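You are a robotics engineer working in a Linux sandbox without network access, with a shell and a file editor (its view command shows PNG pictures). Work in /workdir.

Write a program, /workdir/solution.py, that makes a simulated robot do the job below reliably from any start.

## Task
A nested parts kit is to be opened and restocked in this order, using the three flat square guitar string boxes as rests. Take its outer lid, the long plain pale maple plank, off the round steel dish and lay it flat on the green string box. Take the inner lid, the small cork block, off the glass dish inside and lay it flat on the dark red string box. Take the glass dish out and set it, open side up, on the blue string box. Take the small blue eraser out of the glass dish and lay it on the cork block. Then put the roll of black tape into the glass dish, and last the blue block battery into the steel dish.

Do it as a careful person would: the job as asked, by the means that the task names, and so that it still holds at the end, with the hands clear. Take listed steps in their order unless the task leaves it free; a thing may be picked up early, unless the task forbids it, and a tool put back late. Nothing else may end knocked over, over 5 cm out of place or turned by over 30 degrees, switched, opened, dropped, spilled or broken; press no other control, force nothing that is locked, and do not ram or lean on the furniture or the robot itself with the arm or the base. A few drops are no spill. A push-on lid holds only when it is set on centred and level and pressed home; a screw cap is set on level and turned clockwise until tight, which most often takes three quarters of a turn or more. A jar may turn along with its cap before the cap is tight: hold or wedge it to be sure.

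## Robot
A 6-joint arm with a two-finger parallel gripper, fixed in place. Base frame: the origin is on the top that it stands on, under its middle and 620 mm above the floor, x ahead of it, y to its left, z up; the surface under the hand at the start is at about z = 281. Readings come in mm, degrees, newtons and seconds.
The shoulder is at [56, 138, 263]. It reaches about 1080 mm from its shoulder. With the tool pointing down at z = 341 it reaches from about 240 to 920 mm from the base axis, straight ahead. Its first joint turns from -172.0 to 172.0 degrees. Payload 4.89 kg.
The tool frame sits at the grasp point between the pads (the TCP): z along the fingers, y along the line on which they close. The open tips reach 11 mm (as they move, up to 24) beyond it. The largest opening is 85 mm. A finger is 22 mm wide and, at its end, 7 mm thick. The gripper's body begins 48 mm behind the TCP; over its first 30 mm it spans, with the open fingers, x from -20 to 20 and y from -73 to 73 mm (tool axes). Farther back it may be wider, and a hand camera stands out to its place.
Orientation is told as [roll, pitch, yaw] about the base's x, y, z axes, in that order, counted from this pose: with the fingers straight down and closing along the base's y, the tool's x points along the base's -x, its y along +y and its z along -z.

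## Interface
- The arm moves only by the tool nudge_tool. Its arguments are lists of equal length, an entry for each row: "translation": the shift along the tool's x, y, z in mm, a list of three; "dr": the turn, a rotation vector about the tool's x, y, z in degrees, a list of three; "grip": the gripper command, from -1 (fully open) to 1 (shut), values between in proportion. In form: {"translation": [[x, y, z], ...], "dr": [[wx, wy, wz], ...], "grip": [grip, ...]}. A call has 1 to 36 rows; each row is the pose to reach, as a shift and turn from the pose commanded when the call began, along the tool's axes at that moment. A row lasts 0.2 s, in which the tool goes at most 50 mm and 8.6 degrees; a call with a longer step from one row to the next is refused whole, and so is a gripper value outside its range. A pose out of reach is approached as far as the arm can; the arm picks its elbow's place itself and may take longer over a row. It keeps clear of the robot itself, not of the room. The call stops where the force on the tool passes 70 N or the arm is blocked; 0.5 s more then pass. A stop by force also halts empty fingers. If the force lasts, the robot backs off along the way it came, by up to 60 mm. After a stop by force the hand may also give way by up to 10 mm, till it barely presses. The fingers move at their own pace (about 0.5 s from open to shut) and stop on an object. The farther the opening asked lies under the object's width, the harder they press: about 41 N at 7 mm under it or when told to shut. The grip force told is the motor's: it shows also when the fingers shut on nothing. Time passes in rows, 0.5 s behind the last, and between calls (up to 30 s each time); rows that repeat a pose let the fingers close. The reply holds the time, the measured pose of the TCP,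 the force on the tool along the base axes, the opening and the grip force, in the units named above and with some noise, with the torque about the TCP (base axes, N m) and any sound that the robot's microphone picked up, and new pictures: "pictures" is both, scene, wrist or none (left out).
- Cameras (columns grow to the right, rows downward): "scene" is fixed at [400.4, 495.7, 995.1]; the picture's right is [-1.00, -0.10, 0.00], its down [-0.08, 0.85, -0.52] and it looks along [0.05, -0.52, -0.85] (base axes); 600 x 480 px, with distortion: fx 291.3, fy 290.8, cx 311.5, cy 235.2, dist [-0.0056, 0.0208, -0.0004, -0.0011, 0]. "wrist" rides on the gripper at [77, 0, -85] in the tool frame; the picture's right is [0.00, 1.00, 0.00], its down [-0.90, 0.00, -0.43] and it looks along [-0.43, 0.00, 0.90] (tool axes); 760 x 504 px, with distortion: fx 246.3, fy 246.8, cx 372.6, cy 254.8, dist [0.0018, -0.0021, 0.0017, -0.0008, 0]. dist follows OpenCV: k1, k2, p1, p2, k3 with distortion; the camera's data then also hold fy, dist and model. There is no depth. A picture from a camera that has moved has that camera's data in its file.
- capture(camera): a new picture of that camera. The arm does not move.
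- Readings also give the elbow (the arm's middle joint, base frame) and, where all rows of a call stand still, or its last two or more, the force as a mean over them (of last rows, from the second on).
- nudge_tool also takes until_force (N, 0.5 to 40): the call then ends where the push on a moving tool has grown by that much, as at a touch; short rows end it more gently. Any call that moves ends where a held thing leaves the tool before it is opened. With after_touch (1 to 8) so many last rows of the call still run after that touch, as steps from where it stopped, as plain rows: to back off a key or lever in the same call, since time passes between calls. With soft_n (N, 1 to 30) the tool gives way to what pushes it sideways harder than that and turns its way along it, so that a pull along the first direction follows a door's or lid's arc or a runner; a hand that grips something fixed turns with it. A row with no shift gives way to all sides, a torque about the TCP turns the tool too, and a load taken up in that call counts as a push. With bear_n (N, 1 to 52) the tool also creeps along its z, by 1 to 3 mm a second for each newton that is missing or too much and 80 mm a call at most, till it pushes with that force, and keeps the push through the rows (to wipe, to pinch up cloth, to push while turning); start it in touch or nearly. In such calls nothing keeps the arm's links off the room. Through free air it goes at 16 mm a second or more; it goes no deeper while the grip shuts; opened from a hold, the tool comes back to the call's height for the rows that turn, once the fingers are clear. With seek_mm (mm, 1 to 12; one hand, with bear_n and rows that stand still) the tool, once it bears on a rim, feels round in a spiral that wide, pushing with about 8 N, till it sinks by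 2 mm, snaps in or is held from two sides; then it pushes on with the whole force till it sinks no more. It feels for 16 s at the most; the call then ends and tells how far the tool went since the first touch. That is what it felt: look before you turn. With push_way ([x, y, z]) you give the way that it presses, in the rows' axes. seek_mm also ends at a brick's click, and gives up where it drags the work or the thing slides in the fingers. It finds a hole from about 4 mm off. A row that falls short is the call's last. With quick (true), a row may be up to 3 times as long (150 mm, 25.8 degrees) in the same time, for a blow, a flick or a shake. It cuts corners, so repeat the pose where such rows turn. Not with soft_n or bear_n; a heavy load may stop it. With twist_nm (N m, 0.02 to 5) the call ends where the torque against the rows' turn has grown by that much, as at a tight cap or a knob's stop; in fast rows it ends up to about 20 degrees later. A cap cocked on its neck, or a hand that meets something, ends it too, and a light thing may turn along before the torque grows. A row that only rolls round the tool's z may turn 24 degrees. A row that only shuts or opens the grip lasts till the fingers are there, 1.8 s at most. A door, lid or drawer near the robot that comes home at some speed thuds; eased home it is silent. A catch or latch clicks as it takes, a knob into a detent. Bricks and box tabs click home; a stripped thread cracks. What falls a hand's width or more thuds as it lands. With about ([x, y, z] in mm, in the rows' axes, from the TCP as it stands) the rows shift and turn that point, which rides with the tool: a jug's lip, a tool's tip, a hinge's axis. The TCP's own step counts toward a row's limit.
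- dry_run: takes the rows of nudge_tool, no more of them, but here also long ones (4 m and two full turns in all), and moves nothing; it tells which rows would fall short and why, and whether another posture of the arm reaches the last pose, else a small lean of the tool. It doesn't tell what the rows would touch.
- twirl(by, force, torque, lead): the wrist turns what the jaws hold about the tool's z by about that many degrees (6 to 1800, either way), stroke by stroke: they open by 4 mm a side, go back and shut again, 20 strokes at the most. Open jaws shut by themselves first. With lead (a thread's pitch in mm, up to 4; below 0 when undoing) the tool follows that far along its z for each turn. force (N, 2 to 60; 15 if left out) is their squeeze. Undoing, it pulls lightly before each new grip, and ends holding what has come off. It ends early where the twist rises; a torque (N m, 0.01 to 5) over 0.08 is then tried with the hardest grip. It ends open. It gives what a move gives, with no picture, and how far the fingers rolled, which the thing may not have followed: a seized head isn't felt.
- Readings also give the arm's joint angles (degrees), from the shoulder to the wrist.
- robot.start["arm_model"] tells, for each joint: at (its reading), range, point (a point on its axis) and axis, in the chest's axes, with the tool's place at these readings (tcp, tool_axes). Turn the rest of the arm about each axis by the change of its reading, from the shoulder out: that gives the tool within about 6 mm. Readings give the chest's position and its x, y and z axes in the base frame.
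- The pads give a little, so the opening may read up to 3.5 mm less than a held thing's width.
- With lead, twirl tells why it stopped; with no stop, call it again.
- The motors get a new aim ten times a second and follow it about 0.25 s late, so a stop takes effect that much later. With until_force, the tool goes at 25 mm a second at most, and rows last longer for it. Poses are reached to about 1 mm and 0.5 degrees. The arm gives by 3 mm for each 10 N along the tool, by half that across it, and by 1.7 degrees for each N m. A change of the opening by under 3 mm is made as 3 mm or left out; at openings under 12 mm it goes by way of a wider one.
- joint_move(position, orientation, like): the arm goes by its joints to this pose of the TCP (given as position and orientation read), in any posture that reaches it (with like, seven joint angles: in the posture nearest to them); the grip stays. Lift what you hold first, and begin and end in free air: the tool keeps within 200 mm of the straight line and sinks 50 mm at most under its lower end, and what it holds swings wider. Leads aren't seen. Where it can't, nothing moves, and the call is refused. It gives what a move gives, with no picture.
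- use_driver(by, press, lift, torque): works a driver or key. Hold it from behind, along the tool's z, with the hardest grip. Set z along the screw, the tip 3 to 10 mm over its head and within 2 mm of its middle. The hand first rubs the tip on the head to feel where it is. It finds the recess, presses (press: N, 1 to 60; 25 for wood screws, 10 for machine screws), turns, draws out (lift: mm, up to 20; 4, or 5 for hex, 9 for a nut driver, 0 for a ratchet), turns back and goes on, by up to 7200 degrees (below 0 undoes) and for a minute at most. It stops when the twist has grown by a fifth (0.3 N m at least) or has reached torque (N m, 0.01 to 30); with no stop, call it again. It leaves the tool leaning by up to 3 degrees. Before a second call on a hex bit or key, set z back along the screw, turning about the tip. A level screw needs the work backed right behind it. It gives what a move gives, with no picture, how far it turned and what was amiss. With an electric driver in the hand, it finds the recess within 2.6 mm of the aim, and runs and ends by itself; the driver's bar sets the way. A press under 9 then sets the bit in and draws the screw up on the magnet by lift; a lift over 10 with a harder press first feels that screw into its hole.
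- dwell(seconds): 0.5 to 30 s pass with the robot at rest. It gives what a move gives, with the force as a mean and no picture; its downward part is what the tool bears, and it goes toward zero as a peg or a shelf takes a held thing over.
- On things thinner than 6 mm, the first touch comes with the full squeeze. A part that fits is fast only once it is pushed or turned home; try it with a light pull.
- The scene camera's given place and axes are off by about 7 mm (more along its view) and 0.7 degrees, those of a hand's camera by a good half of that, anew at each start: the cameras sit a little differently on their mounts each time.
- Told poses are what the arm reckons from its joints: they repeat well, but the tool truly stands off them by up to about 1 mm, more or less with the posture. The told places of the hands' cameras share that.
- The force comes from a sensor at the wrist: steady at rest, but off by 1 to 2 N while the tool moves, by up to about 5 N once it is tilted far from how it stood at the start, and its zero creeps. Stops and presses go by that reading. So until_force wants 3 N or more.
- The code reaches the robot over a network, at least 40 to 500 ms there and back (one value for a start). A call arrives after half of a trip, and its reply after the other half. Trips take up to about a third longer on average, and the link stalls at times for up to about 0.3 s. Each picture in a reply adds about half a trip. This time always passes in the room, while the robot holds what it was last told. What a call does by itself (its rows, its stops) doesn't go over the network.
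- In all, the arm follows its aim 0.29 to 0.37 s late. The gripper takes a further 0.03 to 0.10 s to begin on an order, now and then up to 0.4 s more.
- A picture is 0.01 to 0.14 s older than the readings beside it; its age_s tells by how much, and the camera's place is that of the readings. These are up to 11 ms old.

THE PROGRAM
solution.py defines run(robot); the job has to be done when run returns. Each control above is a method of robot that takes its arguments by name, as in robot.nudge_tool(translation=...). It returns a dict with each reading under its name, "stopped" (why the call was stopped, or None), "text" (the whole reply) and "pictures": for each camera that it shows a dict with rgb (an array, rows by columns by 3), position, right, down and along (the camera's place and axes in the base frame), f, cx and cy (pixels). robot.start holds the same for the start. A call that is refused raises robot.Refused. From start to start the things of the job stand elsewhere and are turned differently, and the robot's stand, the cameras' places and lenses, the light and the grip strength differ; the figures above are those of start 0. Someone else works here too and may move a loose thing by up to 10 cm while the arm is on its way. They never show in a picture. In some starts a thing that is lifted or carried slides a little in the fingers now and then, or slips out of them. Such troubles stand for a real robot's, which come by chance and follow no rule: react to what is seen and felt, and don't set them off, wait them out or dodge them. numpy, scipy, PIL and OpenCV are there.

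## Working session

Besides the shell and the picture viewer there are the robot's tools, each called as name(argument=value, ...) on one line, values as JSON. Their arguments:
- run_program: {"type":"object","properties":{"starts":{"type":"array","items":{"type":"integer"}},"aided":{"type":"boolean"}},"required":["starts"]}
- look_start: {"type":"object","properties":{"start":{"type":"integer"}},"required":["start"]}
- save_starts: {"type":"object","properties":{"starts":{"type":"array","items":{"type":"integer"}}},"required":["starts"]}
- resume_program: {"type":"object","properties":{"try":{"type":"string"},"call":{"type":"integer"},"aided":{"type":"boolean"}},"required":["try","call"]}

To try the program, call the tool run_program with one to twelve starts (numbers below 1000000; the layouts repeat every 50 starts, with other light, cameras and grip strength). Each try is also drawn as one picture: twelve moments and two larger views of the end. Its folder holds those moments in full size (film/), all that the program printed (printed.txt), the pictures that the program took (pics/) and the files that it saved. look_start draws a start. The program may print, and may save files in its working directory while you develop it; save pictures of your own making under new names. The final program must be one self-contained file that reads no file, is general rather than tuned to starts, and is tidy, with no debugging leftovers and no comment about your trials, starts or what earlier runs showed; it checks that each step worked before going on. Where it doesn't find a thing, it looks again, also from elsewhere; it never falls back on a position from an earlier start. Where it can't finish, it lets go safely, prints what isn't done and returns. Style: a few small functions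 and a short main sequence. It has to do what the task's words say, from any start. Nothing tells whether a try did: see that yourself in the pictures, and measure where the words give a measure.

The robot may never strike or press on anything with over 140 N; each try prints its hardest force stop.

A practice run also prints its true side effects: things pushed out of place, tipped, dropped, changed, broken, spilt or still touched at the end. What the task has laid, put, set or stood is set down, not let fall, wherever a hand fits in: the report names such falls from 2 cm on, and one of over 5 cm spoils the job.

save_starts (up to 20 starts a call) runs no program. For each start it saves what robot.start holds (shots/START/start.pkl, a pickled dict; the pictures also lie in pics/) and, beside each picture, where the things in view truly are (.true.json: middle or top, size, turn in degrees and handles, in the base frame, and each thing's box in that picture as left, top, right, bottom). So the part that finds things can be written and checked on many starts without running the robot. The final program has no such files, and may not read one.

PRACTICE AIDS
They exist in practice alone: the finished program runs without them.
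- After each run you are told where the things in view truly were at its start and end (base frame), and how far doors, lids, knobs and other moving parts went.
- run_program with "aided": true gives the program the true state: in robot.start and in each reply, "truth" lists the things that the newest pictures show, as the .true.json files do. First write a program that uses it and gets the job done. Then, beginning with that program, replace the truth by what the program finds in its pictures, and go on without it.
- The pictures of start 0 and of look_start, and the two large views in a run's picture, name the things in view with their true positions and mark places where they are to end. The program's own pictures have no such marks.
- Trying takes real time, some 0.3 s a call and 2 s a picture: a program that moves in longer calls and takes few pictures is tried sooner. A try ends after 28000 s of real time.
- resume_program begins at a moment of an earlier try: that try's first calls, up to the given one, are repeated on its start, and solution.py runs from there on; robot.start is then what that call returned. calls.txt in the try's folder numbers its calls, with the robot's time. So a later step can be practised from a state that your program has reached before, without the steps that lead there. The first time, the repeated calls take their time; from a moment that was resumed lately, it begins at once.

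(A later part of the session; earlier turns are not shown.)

View /workdir/m.png

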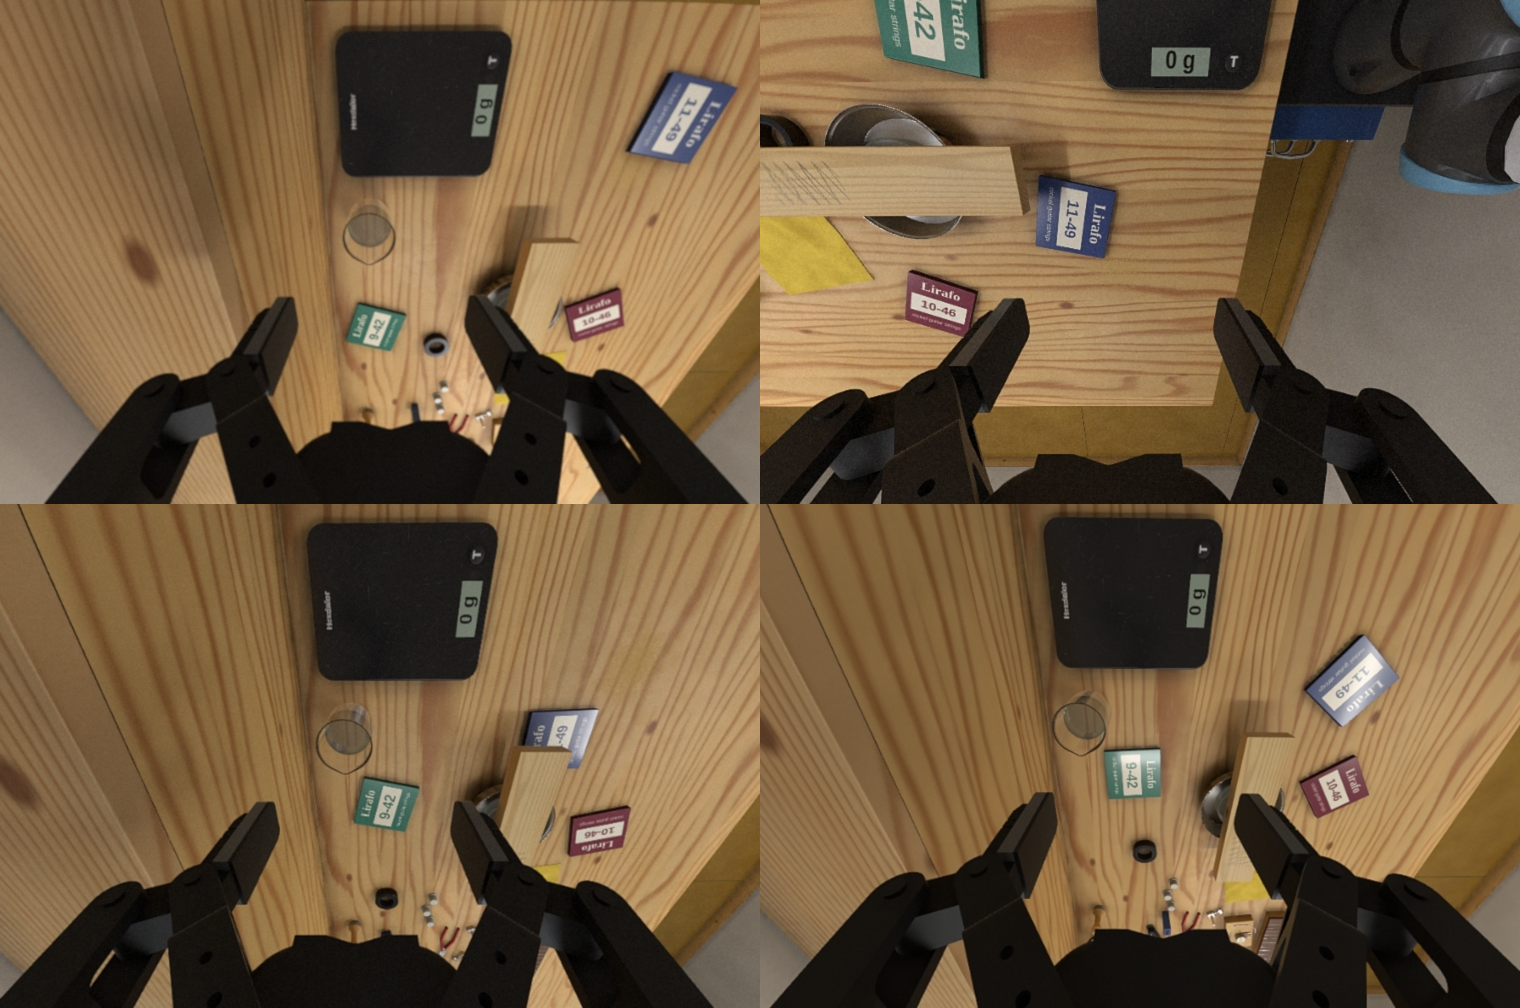

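```bash
cd /workdir; python3 - <<'E'
import pickle,numpy as np
from scipy.spatial.transform import Rotation as Ro
np.set_printoptions(precision=3,suppress=True,linewidth=200)
for i in list(range(0,12))+[18,20,25,26,37]:
    s=pickle.load(open(f'shots/{i}/start.pkl','rb'))
    R=Ro.from_euler('xyz',s['orientation'],degrees=True).as_matrix()@np.diag([-1,1,-1.])
    w=s['pictures']['wrist']
    print(i,s['position'],s['orientation'],R.T@(w['position']-s['position']),R.T@w['along'],R.T@w['right'],w['f'],w['cx'],w['cy'],w['rgb'].shape[:2],s['joint angles'])
E
mkdir -p dev; cat > dev/base.py <<'E'
import numpy as np, cv2, pickle, time, os
from scipy.spatial.transform import Rotation as Ro
DOWN=np.diag([-1.,1,-1])
def rz(a): return Ro.from_euler('z',a,degrees=True).as_matrix()
def ry(a): return Ro.from_euler('y',a,degrees=True).as_matrix()
class Arm:
    def __init__(s,robot):
        s.r=robot; s.grip=-1; s.log=[]; s.truth={}; s.take(robot.start)
    def take(s,rep):
        if 'position' in rep:
            s.rep=rep
            s.p=np.array(rep['position'],float); s.R=Ro.from_euler('xyz',rep['orientation'],degrees=True).as_matrix()@DOWN
        tr=rep.get('truth')
        if tr:
            for t in (tr['things'] if isinstance(tr,dict) else tr): s.truth[t['name']]=t
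        if rep.get('pictures'): s.log.append(rep)
        return rep
    def go(s,p=None,R=None,width=None,v=40,hold=0,**kw):
        p=s.p if p is None else np.array(p,float); R=s.R if R is None else R
        if width is not None: s.grip=float(np.clip(1-2*width/85,-1,1))
        d=s.R.T@(p-s.p); w=Ro.from_matrix(s.R.T@R).as_rotvec(degrees=True)
        n=int(max(1,np.ceil(np.linalg.norm(d)/v),np.ceil(np.linalg.norm(w)/8)))
        f=[(k+1)/n for k in range(n)]+[1]*hold
        rep=s.take(s.r.nudge_tool(translation=[(d*k).tolist() for k in f],dr=[(w*k).tolist() for k in f],grip=[s.grip]*len(f),**kw))
        print('go',np.round(p,1),'->',rep['position'],rep['orientation'],'F',rep['contact_force'],'M',rep['moment'],'w',rep['gripper_width'],rep['grip_force'],rep['stopped'],'t',rep['clock'])
        return rep
    def look(s,c='wrist'): return s.take(s.r.capture(camera=c))
    def save(s): pickle.dump(s.log,open('log.pkl','wb'))
E
cat dev/base.py > solution.py; cat >> solution.py <<'E'
def run(robot):
    a=Arm(robot); T=a.truth
    print(os.getcwd(),os.listdir('.'),os.path.exists('/workdir/dev'),os.cpu_count())
    print(type(robot.start['truth']))
    c=np.array(T['maple blank']['centre']); g=np.array(T['green string box']['centre'])
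    a.go([c[0],c[1],560]); r=a.look(); print(r.keys()); print(r['text'])
    a.go([c[0],c[1],430]); a.look()
    a.go([c[0],c[1],350],v=20); a.look()
    r=a.go(width=0); print(r['text']); a.look()
    a.go([c[0],c[1],450],v=20,hold=3); a.look()
    R=rz(0)@DOWN
    a.go([g[0]+80,g[1]+10,450],R)
    a.go([430,300,450],rz(90)@DOWN)
    a.go([430,300,320]); r=a.go([430,300,280],until_force=5,v=4);print(r['text'])
    a.go(width=85); a.go([430,300,450])
    a.go([c[0],c[1],430],DOWN); a.look(); a.look('scene')
    a.go([c[0]+50,c[1],380],DOWN); a.look()
    for k,v in T.items(): print(v)
    a.save()
E
```

```text
0 [360.9, 143.3, 598.1] [0.0, 0.0, 0.0] [ 77.1  -0.4 -85.5] [-0.43  -0.001  0.903] [0.002 1.    0.002] 246.3 372.6 254.8 (504, 760) [1.8, -19.9, 0.0, 83.0, 63.1, 90.0, 1.8]
1 [470.8, 60.9, 548.3] [0.0, -0.1, 0.2] [ 76.451   0.067 -85.434] [-0.43  -0.001  0.903] [0.001 1.    0.001] 246.3 372.6 254.8 (504, 760) [-10.4, -11.3, 0.0, 84.9, 73.7, 90.0, -10.6]
2 [470.9, -62.2, 591.6] [0.0, -0.1, -0.1] [ 77.35   -0.235 -85.635] [-0.431 -0.     0.902] [0.001 1.    0.   ] 246.3 372.6 254.8 (504, 760) [-27.4, -9.3, 0.0, 76.7, 67.4, 90.0, -27.4]
3 [280.6, -415.2, 538.3] [0.0, 0.0, 0.0] [ 76.5   0.  -85.4] [-0.431  0.001  0.902] [ 0.     1.    -0.001] 246.3 372.6 254.8 (504, 760) [-78.6, -4.1, 0.0, 80.3, 76.2, 90.0, -78.6]
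4 [422.1, 216.2, 573.1] [0.1, -0.1, 0.0] [ 76.751  -0.451 -85.535] [-0.429 -0.001  0.903] [-0.001  1.     0.   ] 246.3 372.6 254.8 (504, 760) [12.3, -9.4, 0.0, 79.7, 70.4, 89.9, 12.3]
5 [350.8, 165.5, 613.2] [0.0, -0.1, 0.0] [ 76.351  -0.3   -85.333] [-0.431 -0.001  0.903] [-0.003  1.    -0.   ] 246.3 372.6 254.8 (504, 760) [6.1, -18.8, 0.0, 79.8, 61.1, 90.0, 6.1]
6 [472.9, -37.8, 571.6] [0.0, 0.0, 0.0] [ 77.6  -0.6 -85.4] [-0.431  0.001  0.902] [-0.     1.    -0.001] 246.3 372.6 254.8 (504, 760) [-24.1, -10.4, 0.0, 80.6, 70.2, 90.0, -24.1]
7 [455.5, 57.1, 582.1] [0.0, 0.0, -0.1] [ 77.5    -0.035 -85.6  ] [-0.432 -0.001  0.902] [-0.     1.     0.002] 246.3 372.6 254.8 (504, 760) [-11.3, -11.9, 0.0, 80.2, 68.3, 90.0, -11.3]
8 [214.0, -324.2, 587.1] [-0.1, 0.0, 0.0] [ 77.      0.351 -85.201] [-0.43   0.002  0.903] [ 0.002  1.    -0.001] 246.3 372.6 254.8 (504, 760) [-86.5, -17.1, 0.0, 83.1, 66.0, 90.0, -86.5]
9 [396.4, 259.1, 554.0] [0.1, 0.0, -0.2] [ 77.102   0.579 -84.899] [-0.43  -0.001  0.903] [-0.001  1.     0.   ] 246.3 372.6 254.8 (504, 760) [19.2, -9.8, 0.0, 82.9, 73.1, 90.0, 19.4]
10 [468.6, 72.4, 594.9] [0.0, -0.1, -0.1] [ 76.851  -0.234 -85.334] [-0.429  0.003  0.903] [ 0.002  1.    -0.002] 246.3 372.6 254.8 (504, 760) [-8.8, -9.2, 0.0, 76.0, 66.9, 90.0, -8.8]
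11 [478.8, -43.8, 600.9] [0.0, 0.0, -0.1] [ 77.601   0.765 -85.3  ] [-0.432  0.     0.902] [0.002 1.    0.001] 246.3 372.6 254.8 (504, 760) [-24.5, -8.0, 0.0, 74.1, 66.1, 90.0, -24.5]
18 [114.2, -458.5, 513.9] [0.0, 0.0, -0.1] [ 76.5    -0.334 -85.6  ] [-0.431  0.001  0.902] [-0.001  1.    -0.001] 246.3 372.6 254.8 (504, 760) [-100.2, -5.9, 0.0, 85.6, 79.6, 90.0, -100.1]
20 [465.5, 14.3, 532.5] [0.0, 0.0, 0.0] [ 77.4  -0.5 -85.2] [-0.431 -0.     0.902] [-0.001  1.    -0.   ] 246.3 372.6 254.8 (504, 760) [-17.3, -13.1, 0.0, 88.7, 75.6, 90.0, -17.2]
25 [59.4, 383.5, 574.6] [0.0, 0.0, 0.0] [ 76.6   0.5 -85.6] [-0.43  -0.001  0.903] [-0.001  1.     0.001] 246.3 372.6 254.8 (504, 760) [69.6, -14.5, 0.0, 83.2, 68.7, 90.0, 69.6]
26 [337.0, 192.6, 587.2] [0.0, -0.1, 0.0] [ 77.351   0.    -85.435] [-0.431 -0.     0.902] [0.001 1.    0.001] 246.3 372.6 254.8 (504, 760) [11.4, -20.0, 0.0, 84.8, 64.9, 90.0, 11.4]
37 [319.7, -350.6, 544.6] [0.0, 0.0, 0.0] [ 77.4   0.1 -85.3] [-0.432 -0.001  0.902] [0.001 1.    0.001] 246.3 372.6 254.8 (504, 760) [-71.4, -8.5, 0.0, 83.3, 74.8, 90.0, -71.4]
```

run_program(starts=[0], aided=true)

```text
start 0: the program ran to its end; ended at 36 s after 21 calls; force stops 0; side effects: none; picture: runs/003_start0/film.png
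truly, at the start (base frame, mm): maple blank middle [680.0, 200.0, 342.0], turned 180.0 degrees; green string box middle [630.0, -80.0, 286.0], turned -71.0 degrees; red string box middle [679.0, 380.0, 286.0], turned 57.0 degrees; glass dish middle [680.0, 200.0, 307.0], turned 180.0 degrees; blue string box middle [516.0, 406.0, 286.0], turned -61.0 degrees; black insulating tape middle [743.0, 39.0, 290.0], turned -18.0 degrees; block battery middle [946.0, 12.0, 305.0], turned 71.0 degrees; steel parts dish middle [680.0, 200.0, 302.0], turned 180.0 degrees; kitchen scale tare button middle [305.0, 86.0, 300.0], slid to -0.0 (shut 0.0, open 2.0); kitchen scale middle [360.0, 0.0, 290.0], turned 180.0 degrees; lab beaker middle [515.0, -70.0, 329.0], turned 180.0 degrees
truly, at the end (base frame, mm): maple blank middle [430.0, 300.0, 297.0], turned -90.0 degrees; green string box middle [630.0, -80.0, 286.0], turned -71.0 degrees; cork sanding block middle [680.0, 200.0, 325.0], turned 180.0 degrees; red string box middle [679.0, 380.0, 286.0], turned 57.0 degrees; glass dish middle [680.0, 200.0, 307.0], turned 180.0 degrees; blue string box middle [516.0, 406.0, 286.0], turned -61.0 degrees; black insulating tape middle [743.0, 39.0, 290.0], turned -18.0 degrees; steel parts dish middle [680.0, 200.0, 302.0], turned 180.0 degrees; yellow polishing cloth middle [907.0, 297.0, 283.0], its own corners [[966.0, 387.0, 282.0], [815.0, 358.0, 283.0], [853.0, 210.0, 284.0], [999.0, 237.0, 283.0]], 97% lying open; spare control knob middle [920.0, 100.0, 288.0], turned 180.0 degrees; spare control knob middle [960.0, 88.0, 288.0], turned 180.0 degrees; spare control knob middle [1000.0, 100.0, 288.0], turned 180.0 degrees; spare machine head middle [1030.0, 214.0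, 297.0], turned 120.0 degrees; lab beaker middle [515.0, -70.0, 329.0], turned 180.0 degrees; white jig wire middle [1063.0, 301.0, 300.0], turned to 12.0 degrees (shut -8.0, open 22.0); red pliers handle middle [1095.0, 159.0, 285.0], turned to -0.0 degrees (shut 0.0, open 32.0)
truly, parts that move: kitchen scale tare button slides from 0 (shut) to 2 (open) mm: -0 at the start, -0 to -0 on the way, -0 at the end; white jig wire turns from -8 (shut) to 22 (open) degrees: 12 at the start, 12 to 12 on the way, 12 at the end; red pliers handle turns from 0 (shut) to 32 (open) degrees: -0 at the start, -0 to -0 on the way, -0 at the end
.0, 'tilt': 0, 'foot_top_z': [281.0, 290.0]}
{'name': 'glass dish', 'centre': [680.0, 200.0, 307.0], 'size': [86.0, 84.0, 24.0], 'yaw': 180.0, 'tilt': 0, 'foot_top_z': [295.0, 319.0]}
{'name': 'blue string box', 'centre': [516.0, 406.0, 286.0], 'size': [100.0, 100.0, 9.0], 'yaw': -61.0, 'tilt': 0, 'foot_top_z': [281.0, 290.0]}
{'name': 'black insulating tape', 'centre': [743.0, 39.0, 290.0], 'size': [52.0, 49.0, 17.0], 'yaw': -18.0, 'tilt': 0, 'foot_top_z': [281.0, 298.0]}
{'name': 'block battery', 'centre': [946.0, 12.0, 305.0], 'size': [26.0, 18.0, 48.0], 'yaw': 71.0, 'tilt': 0, 'foot_top_z': [281.0, 330.0]}
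{'name': 'steel parts dish', 'centre': [680.0, 200.0, 302.0], 'size': [150.0, 146.0, 42.0], 'yaw': 180.0, 'tilt': 0, 'foot_top_z': [281.0, 323.0]}
{'name': 'kitchen scale tare button', 'centre': [305.0, 86.0, 300.0], 'handles': [[305.0, 86.0, 302.0]], 'moves': 'slides', 'axis': [0.0, 0.0, -1.0], 'now': -0.0, 'shut_open': [0.0, 2.0]}
{'name': 'kitchen scale', 'centre': [360.0, 0.0, 290.0], 'size': [170.0, 220.0, 18.0], 'yaw': 180.0, 'tilt': 0, 'foot_top_z': [281.0, 299.0]}
{'name': 'lab beaker', 'centre': [515.0, -70.0, 329.0], 'size': [75.0, 71.0, 95.0], 'yaw': 180.0, 'tilt': 0, 'foot_top_z': [281.0, 376.0]}
{'name': 'yellow polishing cloth', 'centre': [907.0, 297.0, 283.0], 'corners': [[853.0, 210.0, 284.0], [999.0, 237.0, 283.0], [966.0, 387.0, 282.0], [815.0, 358.0, 283.0]], 'top_z': 288.0, 'own_corners': [[966.0, 387.0, 282.0], [815.0, 358.0, 283.0], [853.0, 210.0, 284.0], [999.0, 237.0, 283.0]], 'lies_open': 0.97}
{'name': 'spare control knob', 'centre': [1000.0, 100.0, 288.0], 'size': [23.0, 23.0, 15.0], 'yaw': 180.0, 'tilt': 0, 'foot_top_z': [281.0, 296.0]}
{'name': 'spare machine head', 'centre': [1030.0, 214.0, 297.0], 'size': [41.0, 18.0, 32.0], 'yaw': 120.0, 'tilt': 0, 'foot_top_z': [281.0, 313.0]}
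{'name': 'felt wax dauber', 'centre': [1020.0, -80.0, 311.0], 'size': [30.0, 30.0, 60.0], 'yaw': 180.0, 'tilt': 0, 'foot_top_z': [281.0, 341.0]}
{'name': 'amplifier plug', 'centre': [1120.0, -134.0, 470.0], 'size': [34.0, 38.0, 41.0], 'yaw': -180.0, 'tilt': 90, 'foot_top_z': [451.0, 489.0]}
{'name': 'cork sanding block', 'centre': [680.0, 200.0, 325.0], 'size': [80.0, 50.0, 12.0], 'yaw': 180.0, 'tilt': 0, 'foot_top_z': [319.0, 331.0]}
{'name': 'white jig wire', 'centre': [1063.0, 301.0, 300.0], 'handles': [[1063.0, 310.0, 300.0]], 'moves': 'turns', 'axis': [0.0, 0.0, 1.0], 'pivot': [1057.0, 266.0, 300.0], 'now': 12.0, 'shut_open': [-8.0, 22.0]}
```

```bash
cd /workdir; ls -R runs/003_start0 | head -60; head -c 6000 runs/003_start0/printed.txt; cat runs/003_start0/calls.txt | cut -c1-150 | head -8
```

```text
runs/003_start0:
calls.txt
film
film.png
log.pkl
pics
printed.txt
solution.py

runs/003_start0/film:
00_0s.png
01_5s.png
02_5s.png
03_11s.png
04_18s.png
05_18s.png
06_23s.png
07_23s.png
08_28s.png
09_33s.png
10_33s.png
11_36s.png

runs/003_start0/pics:
000_scene.json
000_scene.png
000_wrist.json
000_wrist.png
002_wrist.json
002_wrist.png
005_wrist.json
005_wrist.png
007_wrist.json
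007_wrist.png
010_wrist.json
010_wrist.png
012_wrist.json
012_wrist.png
023_wrist.json
023_wrist.png
024_scene.json
024_scene.png
026_wrist.json
026_wrist.png
/workdir/runs/003_start0 ['.link', 'solution.py', 'printed.txt', 'pics'] True 2
<class 'list'>
go [680. 200. 560.] -> [680.0, 200.7, 560.1] [-0.1, 0.1, 0.0] F [0.3, 0.1, 0.3] M [-0.01, 0.02, 0.0] w 85.3 0.1 None t 2.7
dict_keys(['stopped', 'text', 'taken', 'truth', 'pictures'])
taken
go [680. 200. 430.] -> [680.3, 199.3, 430.7] [0.0, 0.0, 0.0] F [0.8, -0.1, 0.0] M [0.01, 0.1, 0.01] w 85.3 0.2 None t 5.2
go [680. 200. 350.] -> [680.0, 200.6, 349.6] [0.0, 0.0, 0.0] F [0.3, 0.0, -0.1] M [-0.01, 0.04, 0.01] w 85.3 0.1 None t 8.0
go [680.  200.6 349.6] -> [680.0, 200.5, 349.9] [-0.1, -0.1, 0.0] F [0.6, 0.7, -0.1] M [-0.12, 0.08, 0.0] w 69.9 40.9 None t 10.8
clock: 10.8
position: [680.0, 200.5, 349.9]
orientation: [-0.1, -0.1, 0.0]
contact_force: [0.6, 0.7, -0.1]
mean force: [0.54, 0.53, 0.05]
moment: [-0.12, 0.08, 0.0]
gripper_width: 69.9
grip_force: 40.9
joint angles: [6.1, 20.9, 0.0, 79.1, 100.1, 90.1, 6.1]
elbow: [209.8, 23.0, 659.9]
joints allow a turn about the tool's z of: [170.0, -180.0]
chest position: [0.1, 0.1, 262.9]
chest axes: [[1.0, 0.0, 0.0], [0.0, 1.0, 0.0], [0.0, 0.0, 1.0]]
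go [680. 200. 450.] -> [680.1, 199.6, 449.2] [-0.1, 0.0, 0.0] F [0.7, 0.0, -3.6] M [-0.02, 0.1, 0.0] w 69.9 41.2 None t 14.4
go [710. -70. 450.] -> [710.5, -70.5, 450.2] [0.0, -0.1, 0.0] F [0.9, -0.3, -3.3] M [0.04, 0.13, 0.0] w 69.9 40.6 None t 17.6
go [430. 300. 450.] -> [429.1, 300.9, 450.8] [0.0, 0.1, 89.8] F [0.4, 0.0, -3.6] M [0.01, 0.05, 0.0] w 69.9 40.3 None t 21.1
go [430. 300. 320.] -> [430.1, 299.6, 319.3] [0.0, 0.1, 90.2] F [0.1, 0.2, -2.2] M [-0.03, 0.01, 0.0] w 69.9 40.4 None t 22.9
go [430. 300. 280.] -> [430.1, 300.1, 305.2] [-0.3, -0.6, 90.2] F [0.0, -0.5, -0.9] M [0.07, -0.04, 0.0] w 69.9 40.9 stopped in row 6: the force on the tool changed by as much as was asked; the commanded pose now lies on the row's line, as far along as the tool got t 25.1
clock: 25.1
position: [430.1, 300.1, 305.2]
orientation: [-0.3, -0.6, 90.2]
contact_force: [0.0, -0.5, -0.9]
moment: [0.07, -0.04, 0.0]
gripper_width: 69.9
grip_force: 40.9
joint angles: [22.4, -1.5, 0.0, 112.6, 111.7, 89.5, -67.7]
elbow: [47.0, 2.0, 688.1]
joints allow a turn about the tool's z of: [240.0, -100.0]
chest position: [0.1, 0.1, 262.9]
chest axes: [[1.0, 0.0, 0.0], [0.0, 1.0, 0.0], [0.0, 0.0, 1.0]]
stopped in row 6: the force on the tool changed by as much as was asked; the commanded pose now lies on the row's line, as far along as the tool got
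go [430.1 300.1 305.2] -> [430.3, 300.3, 305.2] [0.2, -0.1, 90.2] F [0.0, -1.3, 0.1] M [0.18, 0.0, 0.01] w 85.3 0.3 None t 26.6
go [430. 300. 450.] -> [429.6, 300.2, 450.2] [0.0, -0.1, 90.2] F [0.0, -0.2, 0.0] M [0.03, -0.01, 0.01] w 85.3 0.1 None t 28.5
go [680. 200. 430.] -> [679.8, 198.8, 428.7] [0.2, 0.3, -0.1] F [0.0, 0.1, 0.6] M [-0.03, -0.01, 0.0] w 85.3 0.1 None t 32.0
go [730. 200. 380.] -> [730.6, 199.5, 380.2] [-0.3, -0.2, 0.0] F [0.9, 0.0, -0.4] M [-0.01, 0.11, 0.0] w 85.3 0.0 None t 34.8
{'name': 'maple blank', 'centre': [430.0, 300.0, 297.0], 'size': [300.0, 70.0, 22.0], 'yaw': -90.0, 'tilt': 3, 'foot_top_z': [281.0, 313.0]}
{'name': 'green string box', 'centre': [630.0, -80.0, 286.0], 'size': [100.0, 100.0, 9.0], 'yaw': -71.0, 'tilt': 0, 'foot_top_z': [281.0, 290.0]}
{'name': 'red string box', 'centre': [679.0, 380.0, 286.0], 'size': [100.0, 100.0, 9.0], 'yaw': 57.0, 'tilt': 0, 'foot_top_z': [281.0, 290.0]}
{'name': 'glass dish', 'centre': [680.0, 200.0, 307.0], 'size': [86.0, 84.0, 24.0], 'yaw': 180.0, 'tilt': 0, 'foot_top_z': [295.0, 319.0]}
{'name': 'blue string box', 'centre': [516.0, 406.0, 286.0], 'size': [100.0, 100.0, 9.0], 'yaw': -61.0, 'tilt': 0, 'foot_top_z': [281.0, 290.0]}
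{'name': 'black insulating tape', 'centre': [743.0, 39.0, 290.0], 'size': [52.0, 49.0, 17.0], 'yaw': -18.0, 'tilt': 0, 'foot_top_z': [281.0, 298.0]}
{'name': 'block battery', 'centre': [946.0, 12.0, 305.0], 'size': [26.0, 18.0, 48.0], 'yaw': 71.0, 'tilt': 0, 'foot_top_z': [281.0, 330.0]}
{'name': 'steel parts dish', 'centre': [680.0, 200.0, 302.0], 'size': [150.0, 146.0, 42.0], 'yaw': 180.0, 'tilt': 0, 'foot_top_z': [281.0, 323.0]}
{'name': 'kitchen scale tare button', 'centre': [305.0, 86.0, 300.0], 'handles': [[305.0, 86.0, 302.0]], 'moves': 'slides', 'axis': [0.0, 0.0, -1.0], 'now': -0.0, 'shut_open': [0.0, 2.0]}
{'name': 'kitchen scale', 'centre': [360.0, 0.0, 290.0], 'size': [170.0, 220.0, 18.0], 'yaw': 180.0, 'tilt': 0, 'foot_top_z': [281.0, 299.0]}
{'name': 'lab beaker', 'centre': [515.0, -70.0, 329.0], 'size': [75.0, 71.0, 95.0], 'yaw': 180.0, 'tilt': 0, 'foot_top_z': [281.0, 376.0]}
{'name': 'yellow polishing cloth', 'centre': [907.0, 297.0, 283.0], 'corners': [[853.0, 210.0, 284.0], [999.0, 237.0, 283.0], [966.0, 387.0, 282.0], [815.0, 358.0, 283.0]], 'top_z': 288.0, 'own_corners': [[966.0, 387.0, 282.0], [815.0, 358.0, 283.0], [853.0, 210.0, 284.0], [999.0, 237.0, 283.0]], 'lies_open': 0.97}
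{'name': 'spare control knob', 'centre': [1000.0, 100.0, 288.0], 'size': [23.0, 23.0, 15.0], 'yaw': 180.0, 'tilt': 0, 'foot_top_z': [281.0, 296.0]}
{'name': 'spare machine head', 'centre': [1030.0, 214.0, 297.0], 'size': [41.0, 18.0, 32.0], 'yaw': 120.0, 'tilt': 0, 'foot_top_z': [281.0, 313.0]}
{'name': 'felt wax dauber', 'centre': [1020.0, -80.0, 311.0], 'size': [30.0, 30.0, 60.0], 'yaw': 180.0, 'tilt': 0, 'foot_top_z': [281.0, 341.0]}
{'name': 'amplifier plug', 'centre': [1120.0, -134.0, 470.0], 'size': [34.0, 38.0, 41.0], 'yaw': -180.0, 'tilt': 90, 'foot_top_z': [451.0, 489.0]}
{'name': 'cork sanding block', 'centre': [680.0, 200.0, 325.0], 'size': [80.0, 50.0, 12.0], 'yaw': 180.0, 'tilt': 0, 'foot_top_z': [319.0, 331.0]}
{'name': 'white jig wire', 'centre': [1063.0, 301.0, 300.0], 'handles': [[1063.0, 310.0, 300.0]], 'moves': 'turns', 'axis': [0.0, 0.0, 1.0], 'pivot': [1057.0, 266.0, 300.0], 'now': 12.0, 'shut_open': [-8.0, 22.0]}
1 2.7 s nudge_tool
2 3.1 s capture
3 5.2 s nudge_tool
4 5.7 s capture
5 8.0 s nudge_tool
6 8.4 s capture
7 10.8 s nudge_tool
8 11.2 s capture
```

View /workdir/runs/003_start0/film.png

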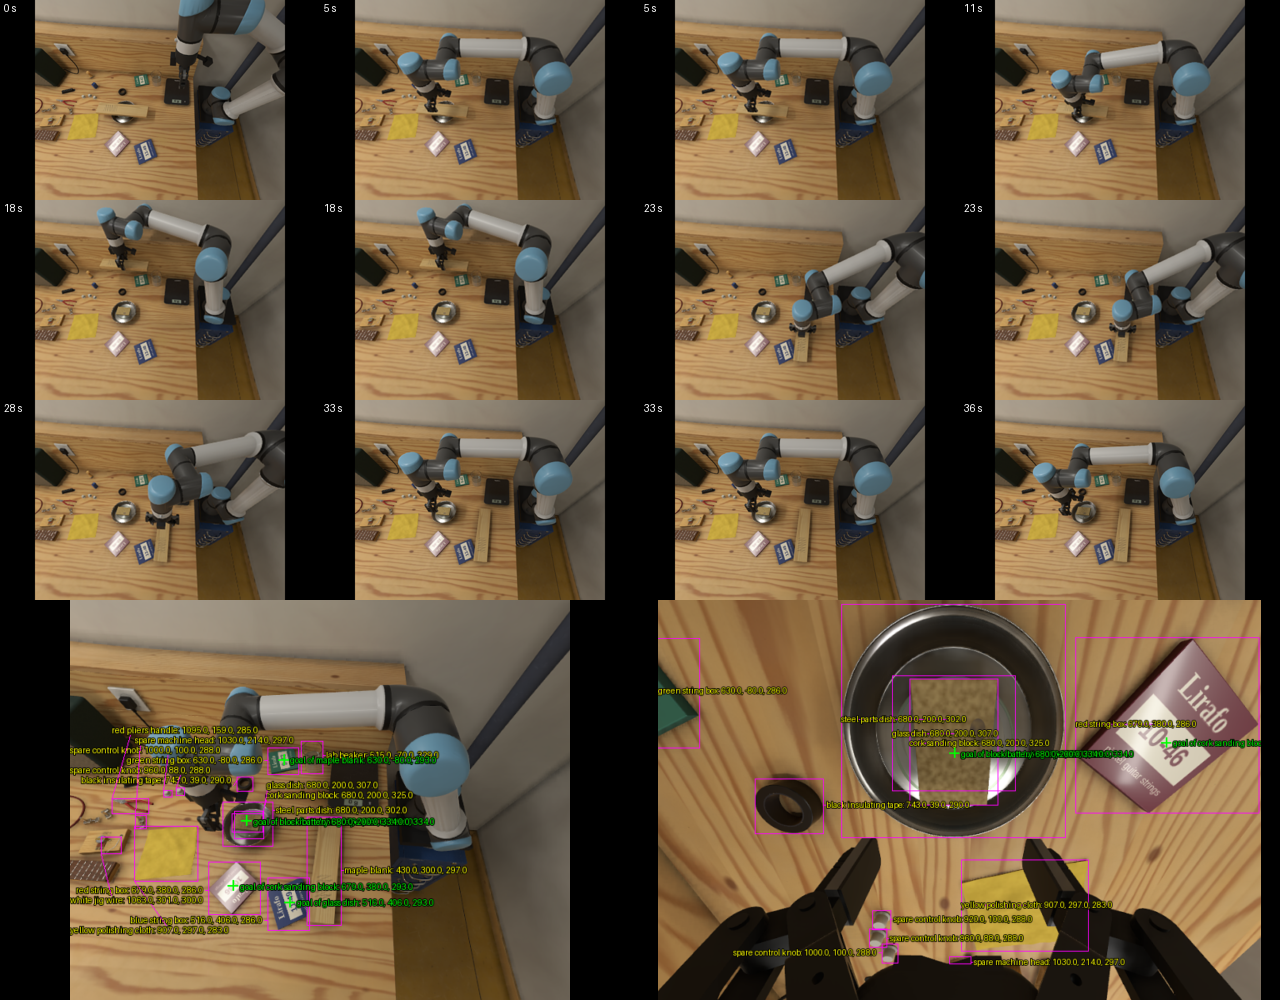

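```bash
cd /workdir; cat > dev/mont.py <<'E'
import sys,cv2,numpy as np
def mont(ims,cols=2,out='/workdir/m.png',scale=1):
    h=max(i.shape[0] for i in ims); w=max(i.shape[1] for i in ims)
    ims=[cv2.copyMakeBorder(i if i.ndim==3 else cv2.cvtColor(i,cv2.COLOR_GRAY2BGR),0,h-i.shape[0],0,w-i.shape[1],cv2.BORDER_CONSTANT) for i in ims]
    while len(ims)%cols: ims.append(ims[0]*0)
    m=np.vstack([np.hstack(ims[k:k+cols]) for k in range(0,len(ims),cols)])
    if scale!=1: m=cv2.resize(m,None,fx=scale,fy=scale,interpolation=cv2.INTER_AREA if scale<1 else cv2.INTER_CUBIC)
    cv2.imwrite(out,m)
if __name__=='__main__':
    mont([cv2.imread(f) for f in sys.argv[3:]],int(sys.argv[1]),scale=float(sys.argv[2]))
E
cd runs/003_start0/pics; python3 /workdir/dev/mont.py 2 1 002_wrist.png 005_wrist.png 012_wrist.png 026_wrist.png
```

```text
(no output)
```

View /workdir/m.png

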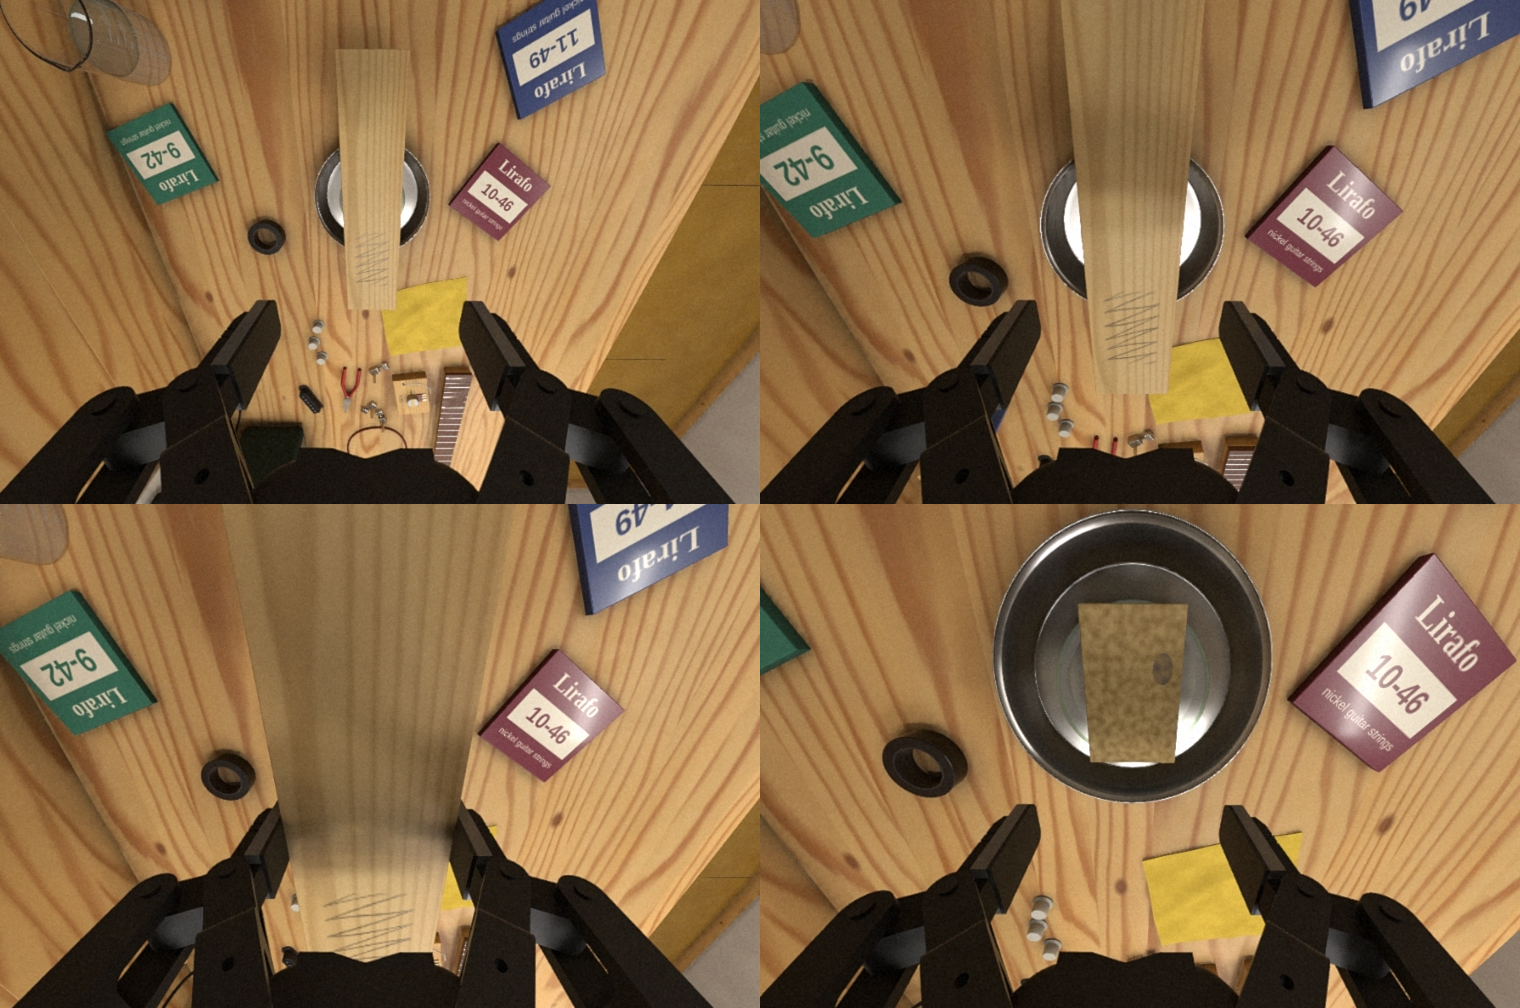

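```bash
cd /workdir; cat dev/base.py > solution.py; cat >> solution.py <<'E'
def run(robot):
    a=Arm(robot); T=a.truth
    c=np.array([680,200.])
    a.go([680,200,370],DOWN,width=66)
    a.go([680,200,310],v=4,until_force=4); print('tip touches glass at width 66')
    z=a.p[2]
    a.go([680,200,z+5]); a.go(width=44,hold=2); a.look()
    a.go([680,200,400],v=15,hold=3); a.look()
    a.go([679,380,400]); a.go([679,380,325]); a.go([679,380,290],v=3,until_force=4); a.go(width=66); a.go([679,380,400])
    a.go([730,380,380],width=85); a.look()
    a.go([730,200,380]); a.look()
    a.go([690,200,400]); a.look()
    a.go([740,200,345]); a.look()
    for k,v in T.items():
        if 'eraser' in k or 'cork' in k or 'glass' in k: print(v)
    a.save()
E
```

```text
(no output)
```

resume_program(try="003_start0", call=21, aided=true)

```text
start 0: the program ran to its end; ended at 68 s after 20 calls; force stops 0; side effects: none; picture: runs/004_start0/film.png
truly, at the start (base frame, mm): maple blank middle [680.0, 200.0, 342.0], turned 180.0 degrees; green string box middle [630.0, -80.0, 286.0], turned -71.0 degrees; red string box middle [679.0, 380.0, 286.0], turned 57.0 degrees; glass dish middle [680.0, 200.0, 307.0], turned 180.0 degrees; blue string box middle [516.0, 406.0, 286.0], turned -61.0 degrees; black insulating tape middle [743.0, 39.0, 290.0], turned -18.0 degrees; block battery middle [946.0, 12.0, 305.0], turned 71.0 degrees; steel parts dish middle [680.0, 200.0, 302.0], turned 180.0 degrees; kitchen scale tare button middle [305.0, 86.0, 300.0], slid to -0.0 (shut 0.0, open 2.0); kitchen scale middle [360.0, 0.0, 290.0], turned 180.0 degrees; lab beaker middle [515.0, -70.0, 329.0], turned 180.0 degrees
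truly, at the end (base frame, mm): maple blank middle [430.0, 300.0, 297.0], turned -90.0 degrees; green string box middle [630.0, -80.0, 286.0], turned -71.0 degrees; cork sanding block middle [680.0, 380.0, 296.0], turned 180.0 degrees; red string box middle [679.0, 380.0, 286.0], turned 57.0 degrees; glass dish middle [680.0, 200.0, 307.0], turned -180.0 degrees; blue string box middle [516.0, 406.0, 286.0], turned -61.0 degrees; blue fret eraser middle [680.0, 200.0, 301.0], turned -180.0 degrees; black insulating tape middle [743.0, 39.0, 290.0], turned -18.0 degrees; block battery middle [946.0, 12.0, 305.0], turned 71.0 degrees; steel parts dish middle [680.0, 200.0, 302.0], turned 180.0 degrees; yellow polishing cloth middle [907.0, 297.0, 283.0], its own corners [[966.0, 387.0, 282.0], [815.0, 358.0, 283.0], [853.0, 210.0, 284.0], [999.0, 237.0, 283.0]], 97% lying open; spare control knob middle [920.0, 100.0, 288.0], turned 180.0 degrees; spare control knob middle [960.0, 88.0, 288.0], turned 180.0 degrees; spare control knob middle [1000.0, 100.0, 288.0], turned 180.0 degrees; spare machine head middle [1030.0, 214.0, 297.0], turned 120.0 degrees; white jig wire middle [1063.0, 301.0, 300.0], turned to 12.0 degrees (shut -8.0, open 22.0)
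truly, parts that move: kitchen scale tare button slides from 0 (shut) to 2 (open) mm: -0 at the start, -0 to -0 on the way, -0 at the end; white jig wire turns from -8 (shut) to 22 (open) degrees: 12 at the start, 12 to 12 on the way, 12 at the end; red pliers handle turns from 0 (shut) to 32 (open) degrees: -0 at the start, -0 to -0 on the way, -0 at the end
, 200.6, 370.7] [-0.2, 0.1, 0.0] F [-0.3, -0.5, -0.2] M [0.07, -0.04, 0.0] w 66.4 0.1 None t 37.0
go [680. 200. 310.] -> [680.0, 200.7, 336.3] [-0.2, 0.2, 0.0] F [0.2, 0.3, 1.8] M [-0.03, -0.01, 0.0] w 66.4 0.7 stopped in row 11: the force on the tool changed by as much as was asked; the commanded pose now lies on the row's line, as far along as the tool got t 40.2
tip touches glass at width 66
go [680.  200.  341.3] -> [680.2, 199.6, 341.0] [-0.2, 0.2, 0.0] F [-0.3, -0.4, 0.4] M [0.05, -0.05, -0.01] w 66.4 0.0 None t 41.5
go [680.2 199.6 341. ] -> [680.2, 199.6, 341.2] [-0.2, 0.2, 0.0] F [0.0, -0.6, -0.2] M [0.08, -0.01, -0.01] w 49.9 23.8 None t 44.0
go [680. 200. 400.] -> [679.4, 199.6, 400.0] [-0.2, 0.2, 0.0] F [-0.3, -0.4, 0.0] M [0.04, -0.05, 0.0] w 49.9 23.9 None t 47.2
go [679. 380. 400.] -> [679.6, 379.6, 400.4] [-0.2, 0.2, 0.0] F [-0.2, -0.3, -0.3] M [0.03, -0.03, 0.01] w 49.9 24.0 None t 50.8
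go [679. 380. 325.] -> [679.5, 380.1, 325.1] [-0.2, 0.1, 0.0] F [-0.1, -0.4, 0.6] M [0.06, 0.0, 0.01] w 49.9 24.7 None t 52.3
go [679. 380. 290.] -> [679.9, 380.2, 312.0] [-0.2, 0.1, 0.0] F [0.6, 0.1, 1.1] M [0.0, 0.07, 0.01] w 49.9 24.2 stopped in row 7: the force on the tool changed by as much as was asked; the commanded pose now lies on the row's line, as far along as the tool got t 54.6
go [679.9 380.2 312. ] -> [678.9, 381.0, 311.9] [-0.2, 0.1, 0.0] F [0.3, 0.2, -0.3] M [-0.03, 0.05, -0.01] w 66.1 0.0 None t 56.9
go [679. 380. 400.] -> [679.3, 379.9, 399.8] [-0.2, 0.1, 0.0] F [-0.3, 0.2, 0.5] M [-0.04, -0.03, -0.01] w 66.1 0.1 None t 58.6
go [730. 380. 380.] -> [729.4, 379.7, 379.7] [-0.2, 0.3, 0.0] F [0.5, -0.1, 0.4] M [0.0, 0.06, 0.01] w 84.7 0.0 None t 60.1
go [730. 200. 380.] -> [729.9, 200.1, 380.0] [0.0, 0.1, 0.0] F [0.6, 0.3, 0.1] M [-0.05, 0.09, 0.0] w 84.7 0.0 None t 62.9
go [690. 200. 400.] -> [689.7, 199.9, 399.7] [-0.2, 0.1, 0.0] F [-0.2, 0.1, 0.0] M [-0.02, -0.02, -0.01] w 84.7 0.1 None t 65.1
go [740. 200. 345.] -> [740.5, 200.0, 345.1] [-0.2, 0.3, 0.0] F [0.5, -0.4, 0.7] M [0.03, 0.05, 0.01] w 85.3 0.1 None t 67.3
{'name': 'cork sanding block', 'centre': [680.0, 380.0, 296.0], 'size': [80.0, 50.0, 12.0], 'yaw': 180.0, 'tilt': 0, 'foot_top_z': [290.0, 302.0]}
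{'name': 'glass dish', 'centre': [680.0, 200.0, 307.0], 'size': [86.0, 84.0, 24.0], 'yaw': -180.0, 'tilt': 0, 'foot_top_z': [295.0, 319.0]}
{'name': 'blue fret eraser', 'centre': [680.0, 200.0, 301.0], 'size': [36.0, 9.0, 4.0], 'yaw': -180.0, 'tilt': 0, 'foot_top_z': [299.0, 303.0]}
```

```bash
cd /workdir/runs/004_start0/pics; ls; python3 /workdir/dev/mont.py 2 1 $(ls *wrist.png | tail -5 | sed -n '1p;2p;4p;5p')
```

```text
028_wrist.json
028_wrist.png
034_wrist.json
034_wrist.png
037_wrist.json
037_wrist.png
046_wrist.json
046_wrist.png
048_wrist.json
048_wrist.png
051_wrist.json
051_wrist.png
053_wrist.json
053_wrist.png
```

View /workdir/m.png

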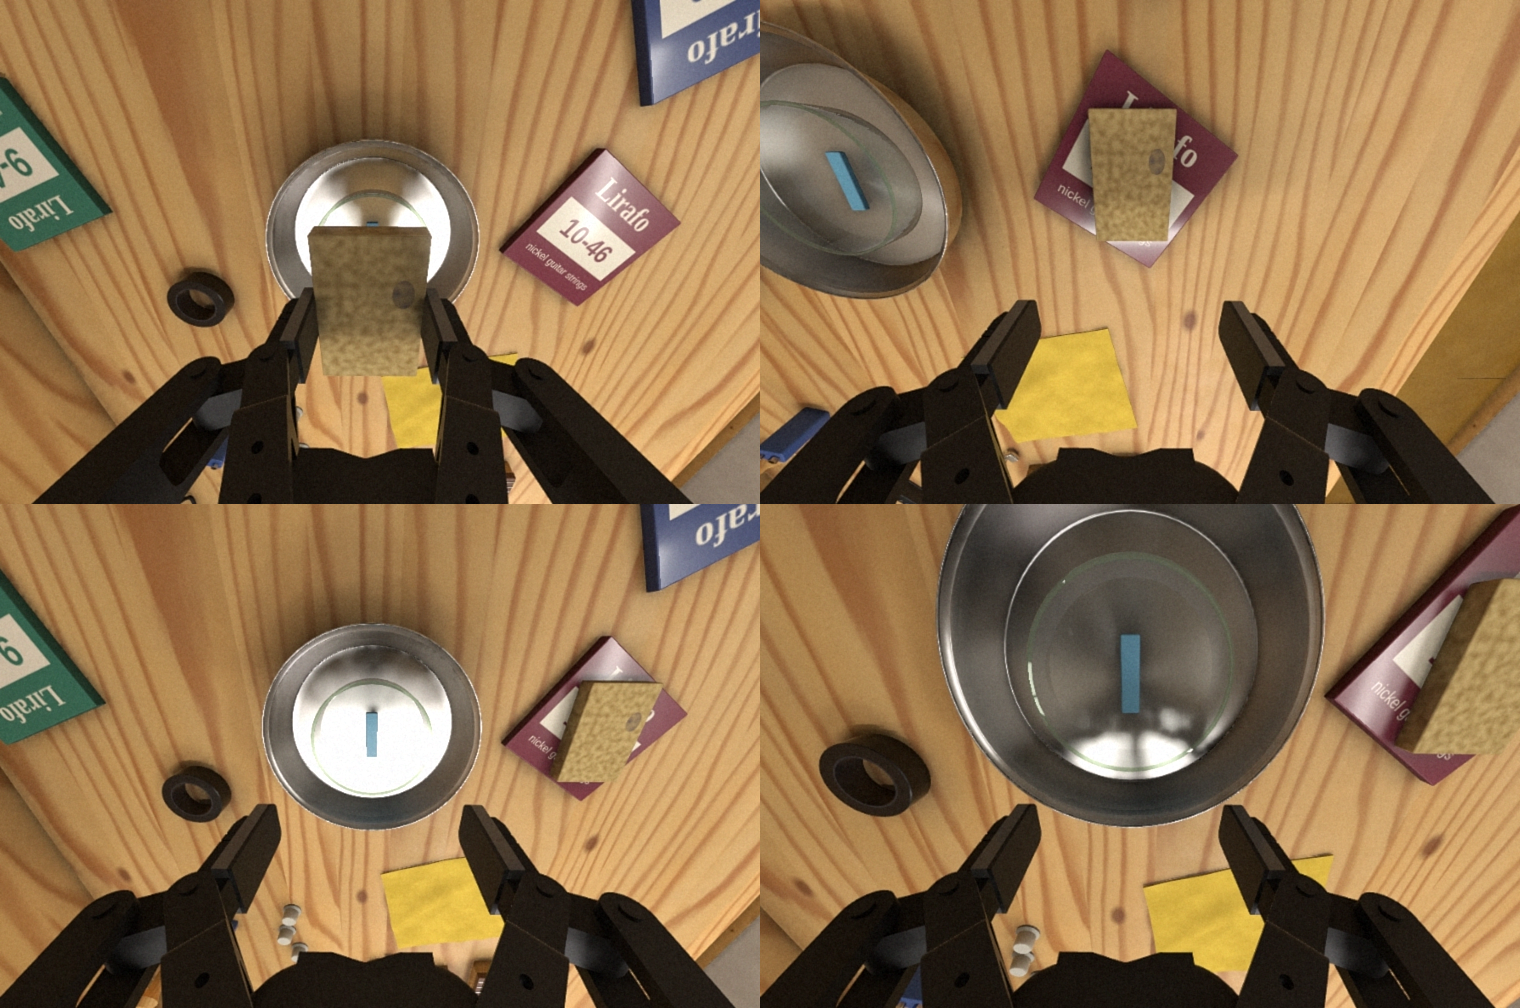

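```bash
cd /workdir; cat dev/base.py > solution.py; cat >> solution.py <<'E'
def run(robot):
    a=Arm(robot); T=a.truth
    def show(*ks):
        for k,v in T.items():
            if any(x in k for x in ks): print({q:v[q] for q in ('name','centre','yaw','tilt','foot_top_z')})
    a.go([740,200,400]); a.go([560,80,400],DOWN)
    for w in (85,76,56,40,24,14,0):
        a.go([560,80,316],DOWN,width=w,hold=2); a.go([560,80,285],v=2,until_force=4); print('TIP',a.rep['gripper_width'],a.p[2]-281)
    a.go([560,80,400],width=22)
    a.go([680,242,400]); a.go([680,242,350]); a.go([680,242,328],v=3,until_force=4); a.look()
    a.go(width=0,hold=2); a.look(); show('glass')
    a.go([680,242,400],v=12,hold=3); a.look(); show('glass','eraser'); print(a.rep['mean force'])
    a.go([516,448,400],v=30); a.go([516,448,335],v=30); a.go([516,448,310],v=2,until_force=4);a.look(); show('glass','eraser')
    a.go(width=20,hold=1); a.go([516,448,380],v=15)
    a.go([566,406,380],width=85); a.look(); a.go([576,406,345]); a.look(); show('glass','eraser')
    e=T['blue fret eraser']['centre']
    a.go([e[0],e[1],360],width=24); a.look(); a.go([e[0],e[1],328]); a.go([e[0],e[1],305],v=2,until_force=4); a.go(a.p+[0,0,1.2]); a.go(width=4,hold=2); a.look()
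    a.go([e[0],e[1],400],v=20); a.look(); show('glass','eraser')
    a.go([680,380,400]); a.go([680,380,335]); a.go([680,380,310],v=2,until_force=4); a.go(width=22,hold=1); a.go([680,380,400]); a.go([730,380,380],width=85); a.look(); show('cork','eraser')
    a.go([743,39,400],width=70); a.go([743,39,308],v=20); a.go(width=44,hold=2); a.go([743,39,400],v=20); a.look(); show('tape')
    g=T['glass dish']['centre']
    a.go([g[0],g[1],400]); a.go([g[0],g[1],350]); a.look(); a.go([g[0],g[1],305],v=2,until_force=4); a.go(width=56,hold=1); a.go([g[0],g[1],400],v=15); a.go([g[0]+50,g[1],380],width=85); a.look(); show('tape','glass')
    a.save()
E
```

```text
(no output)
```

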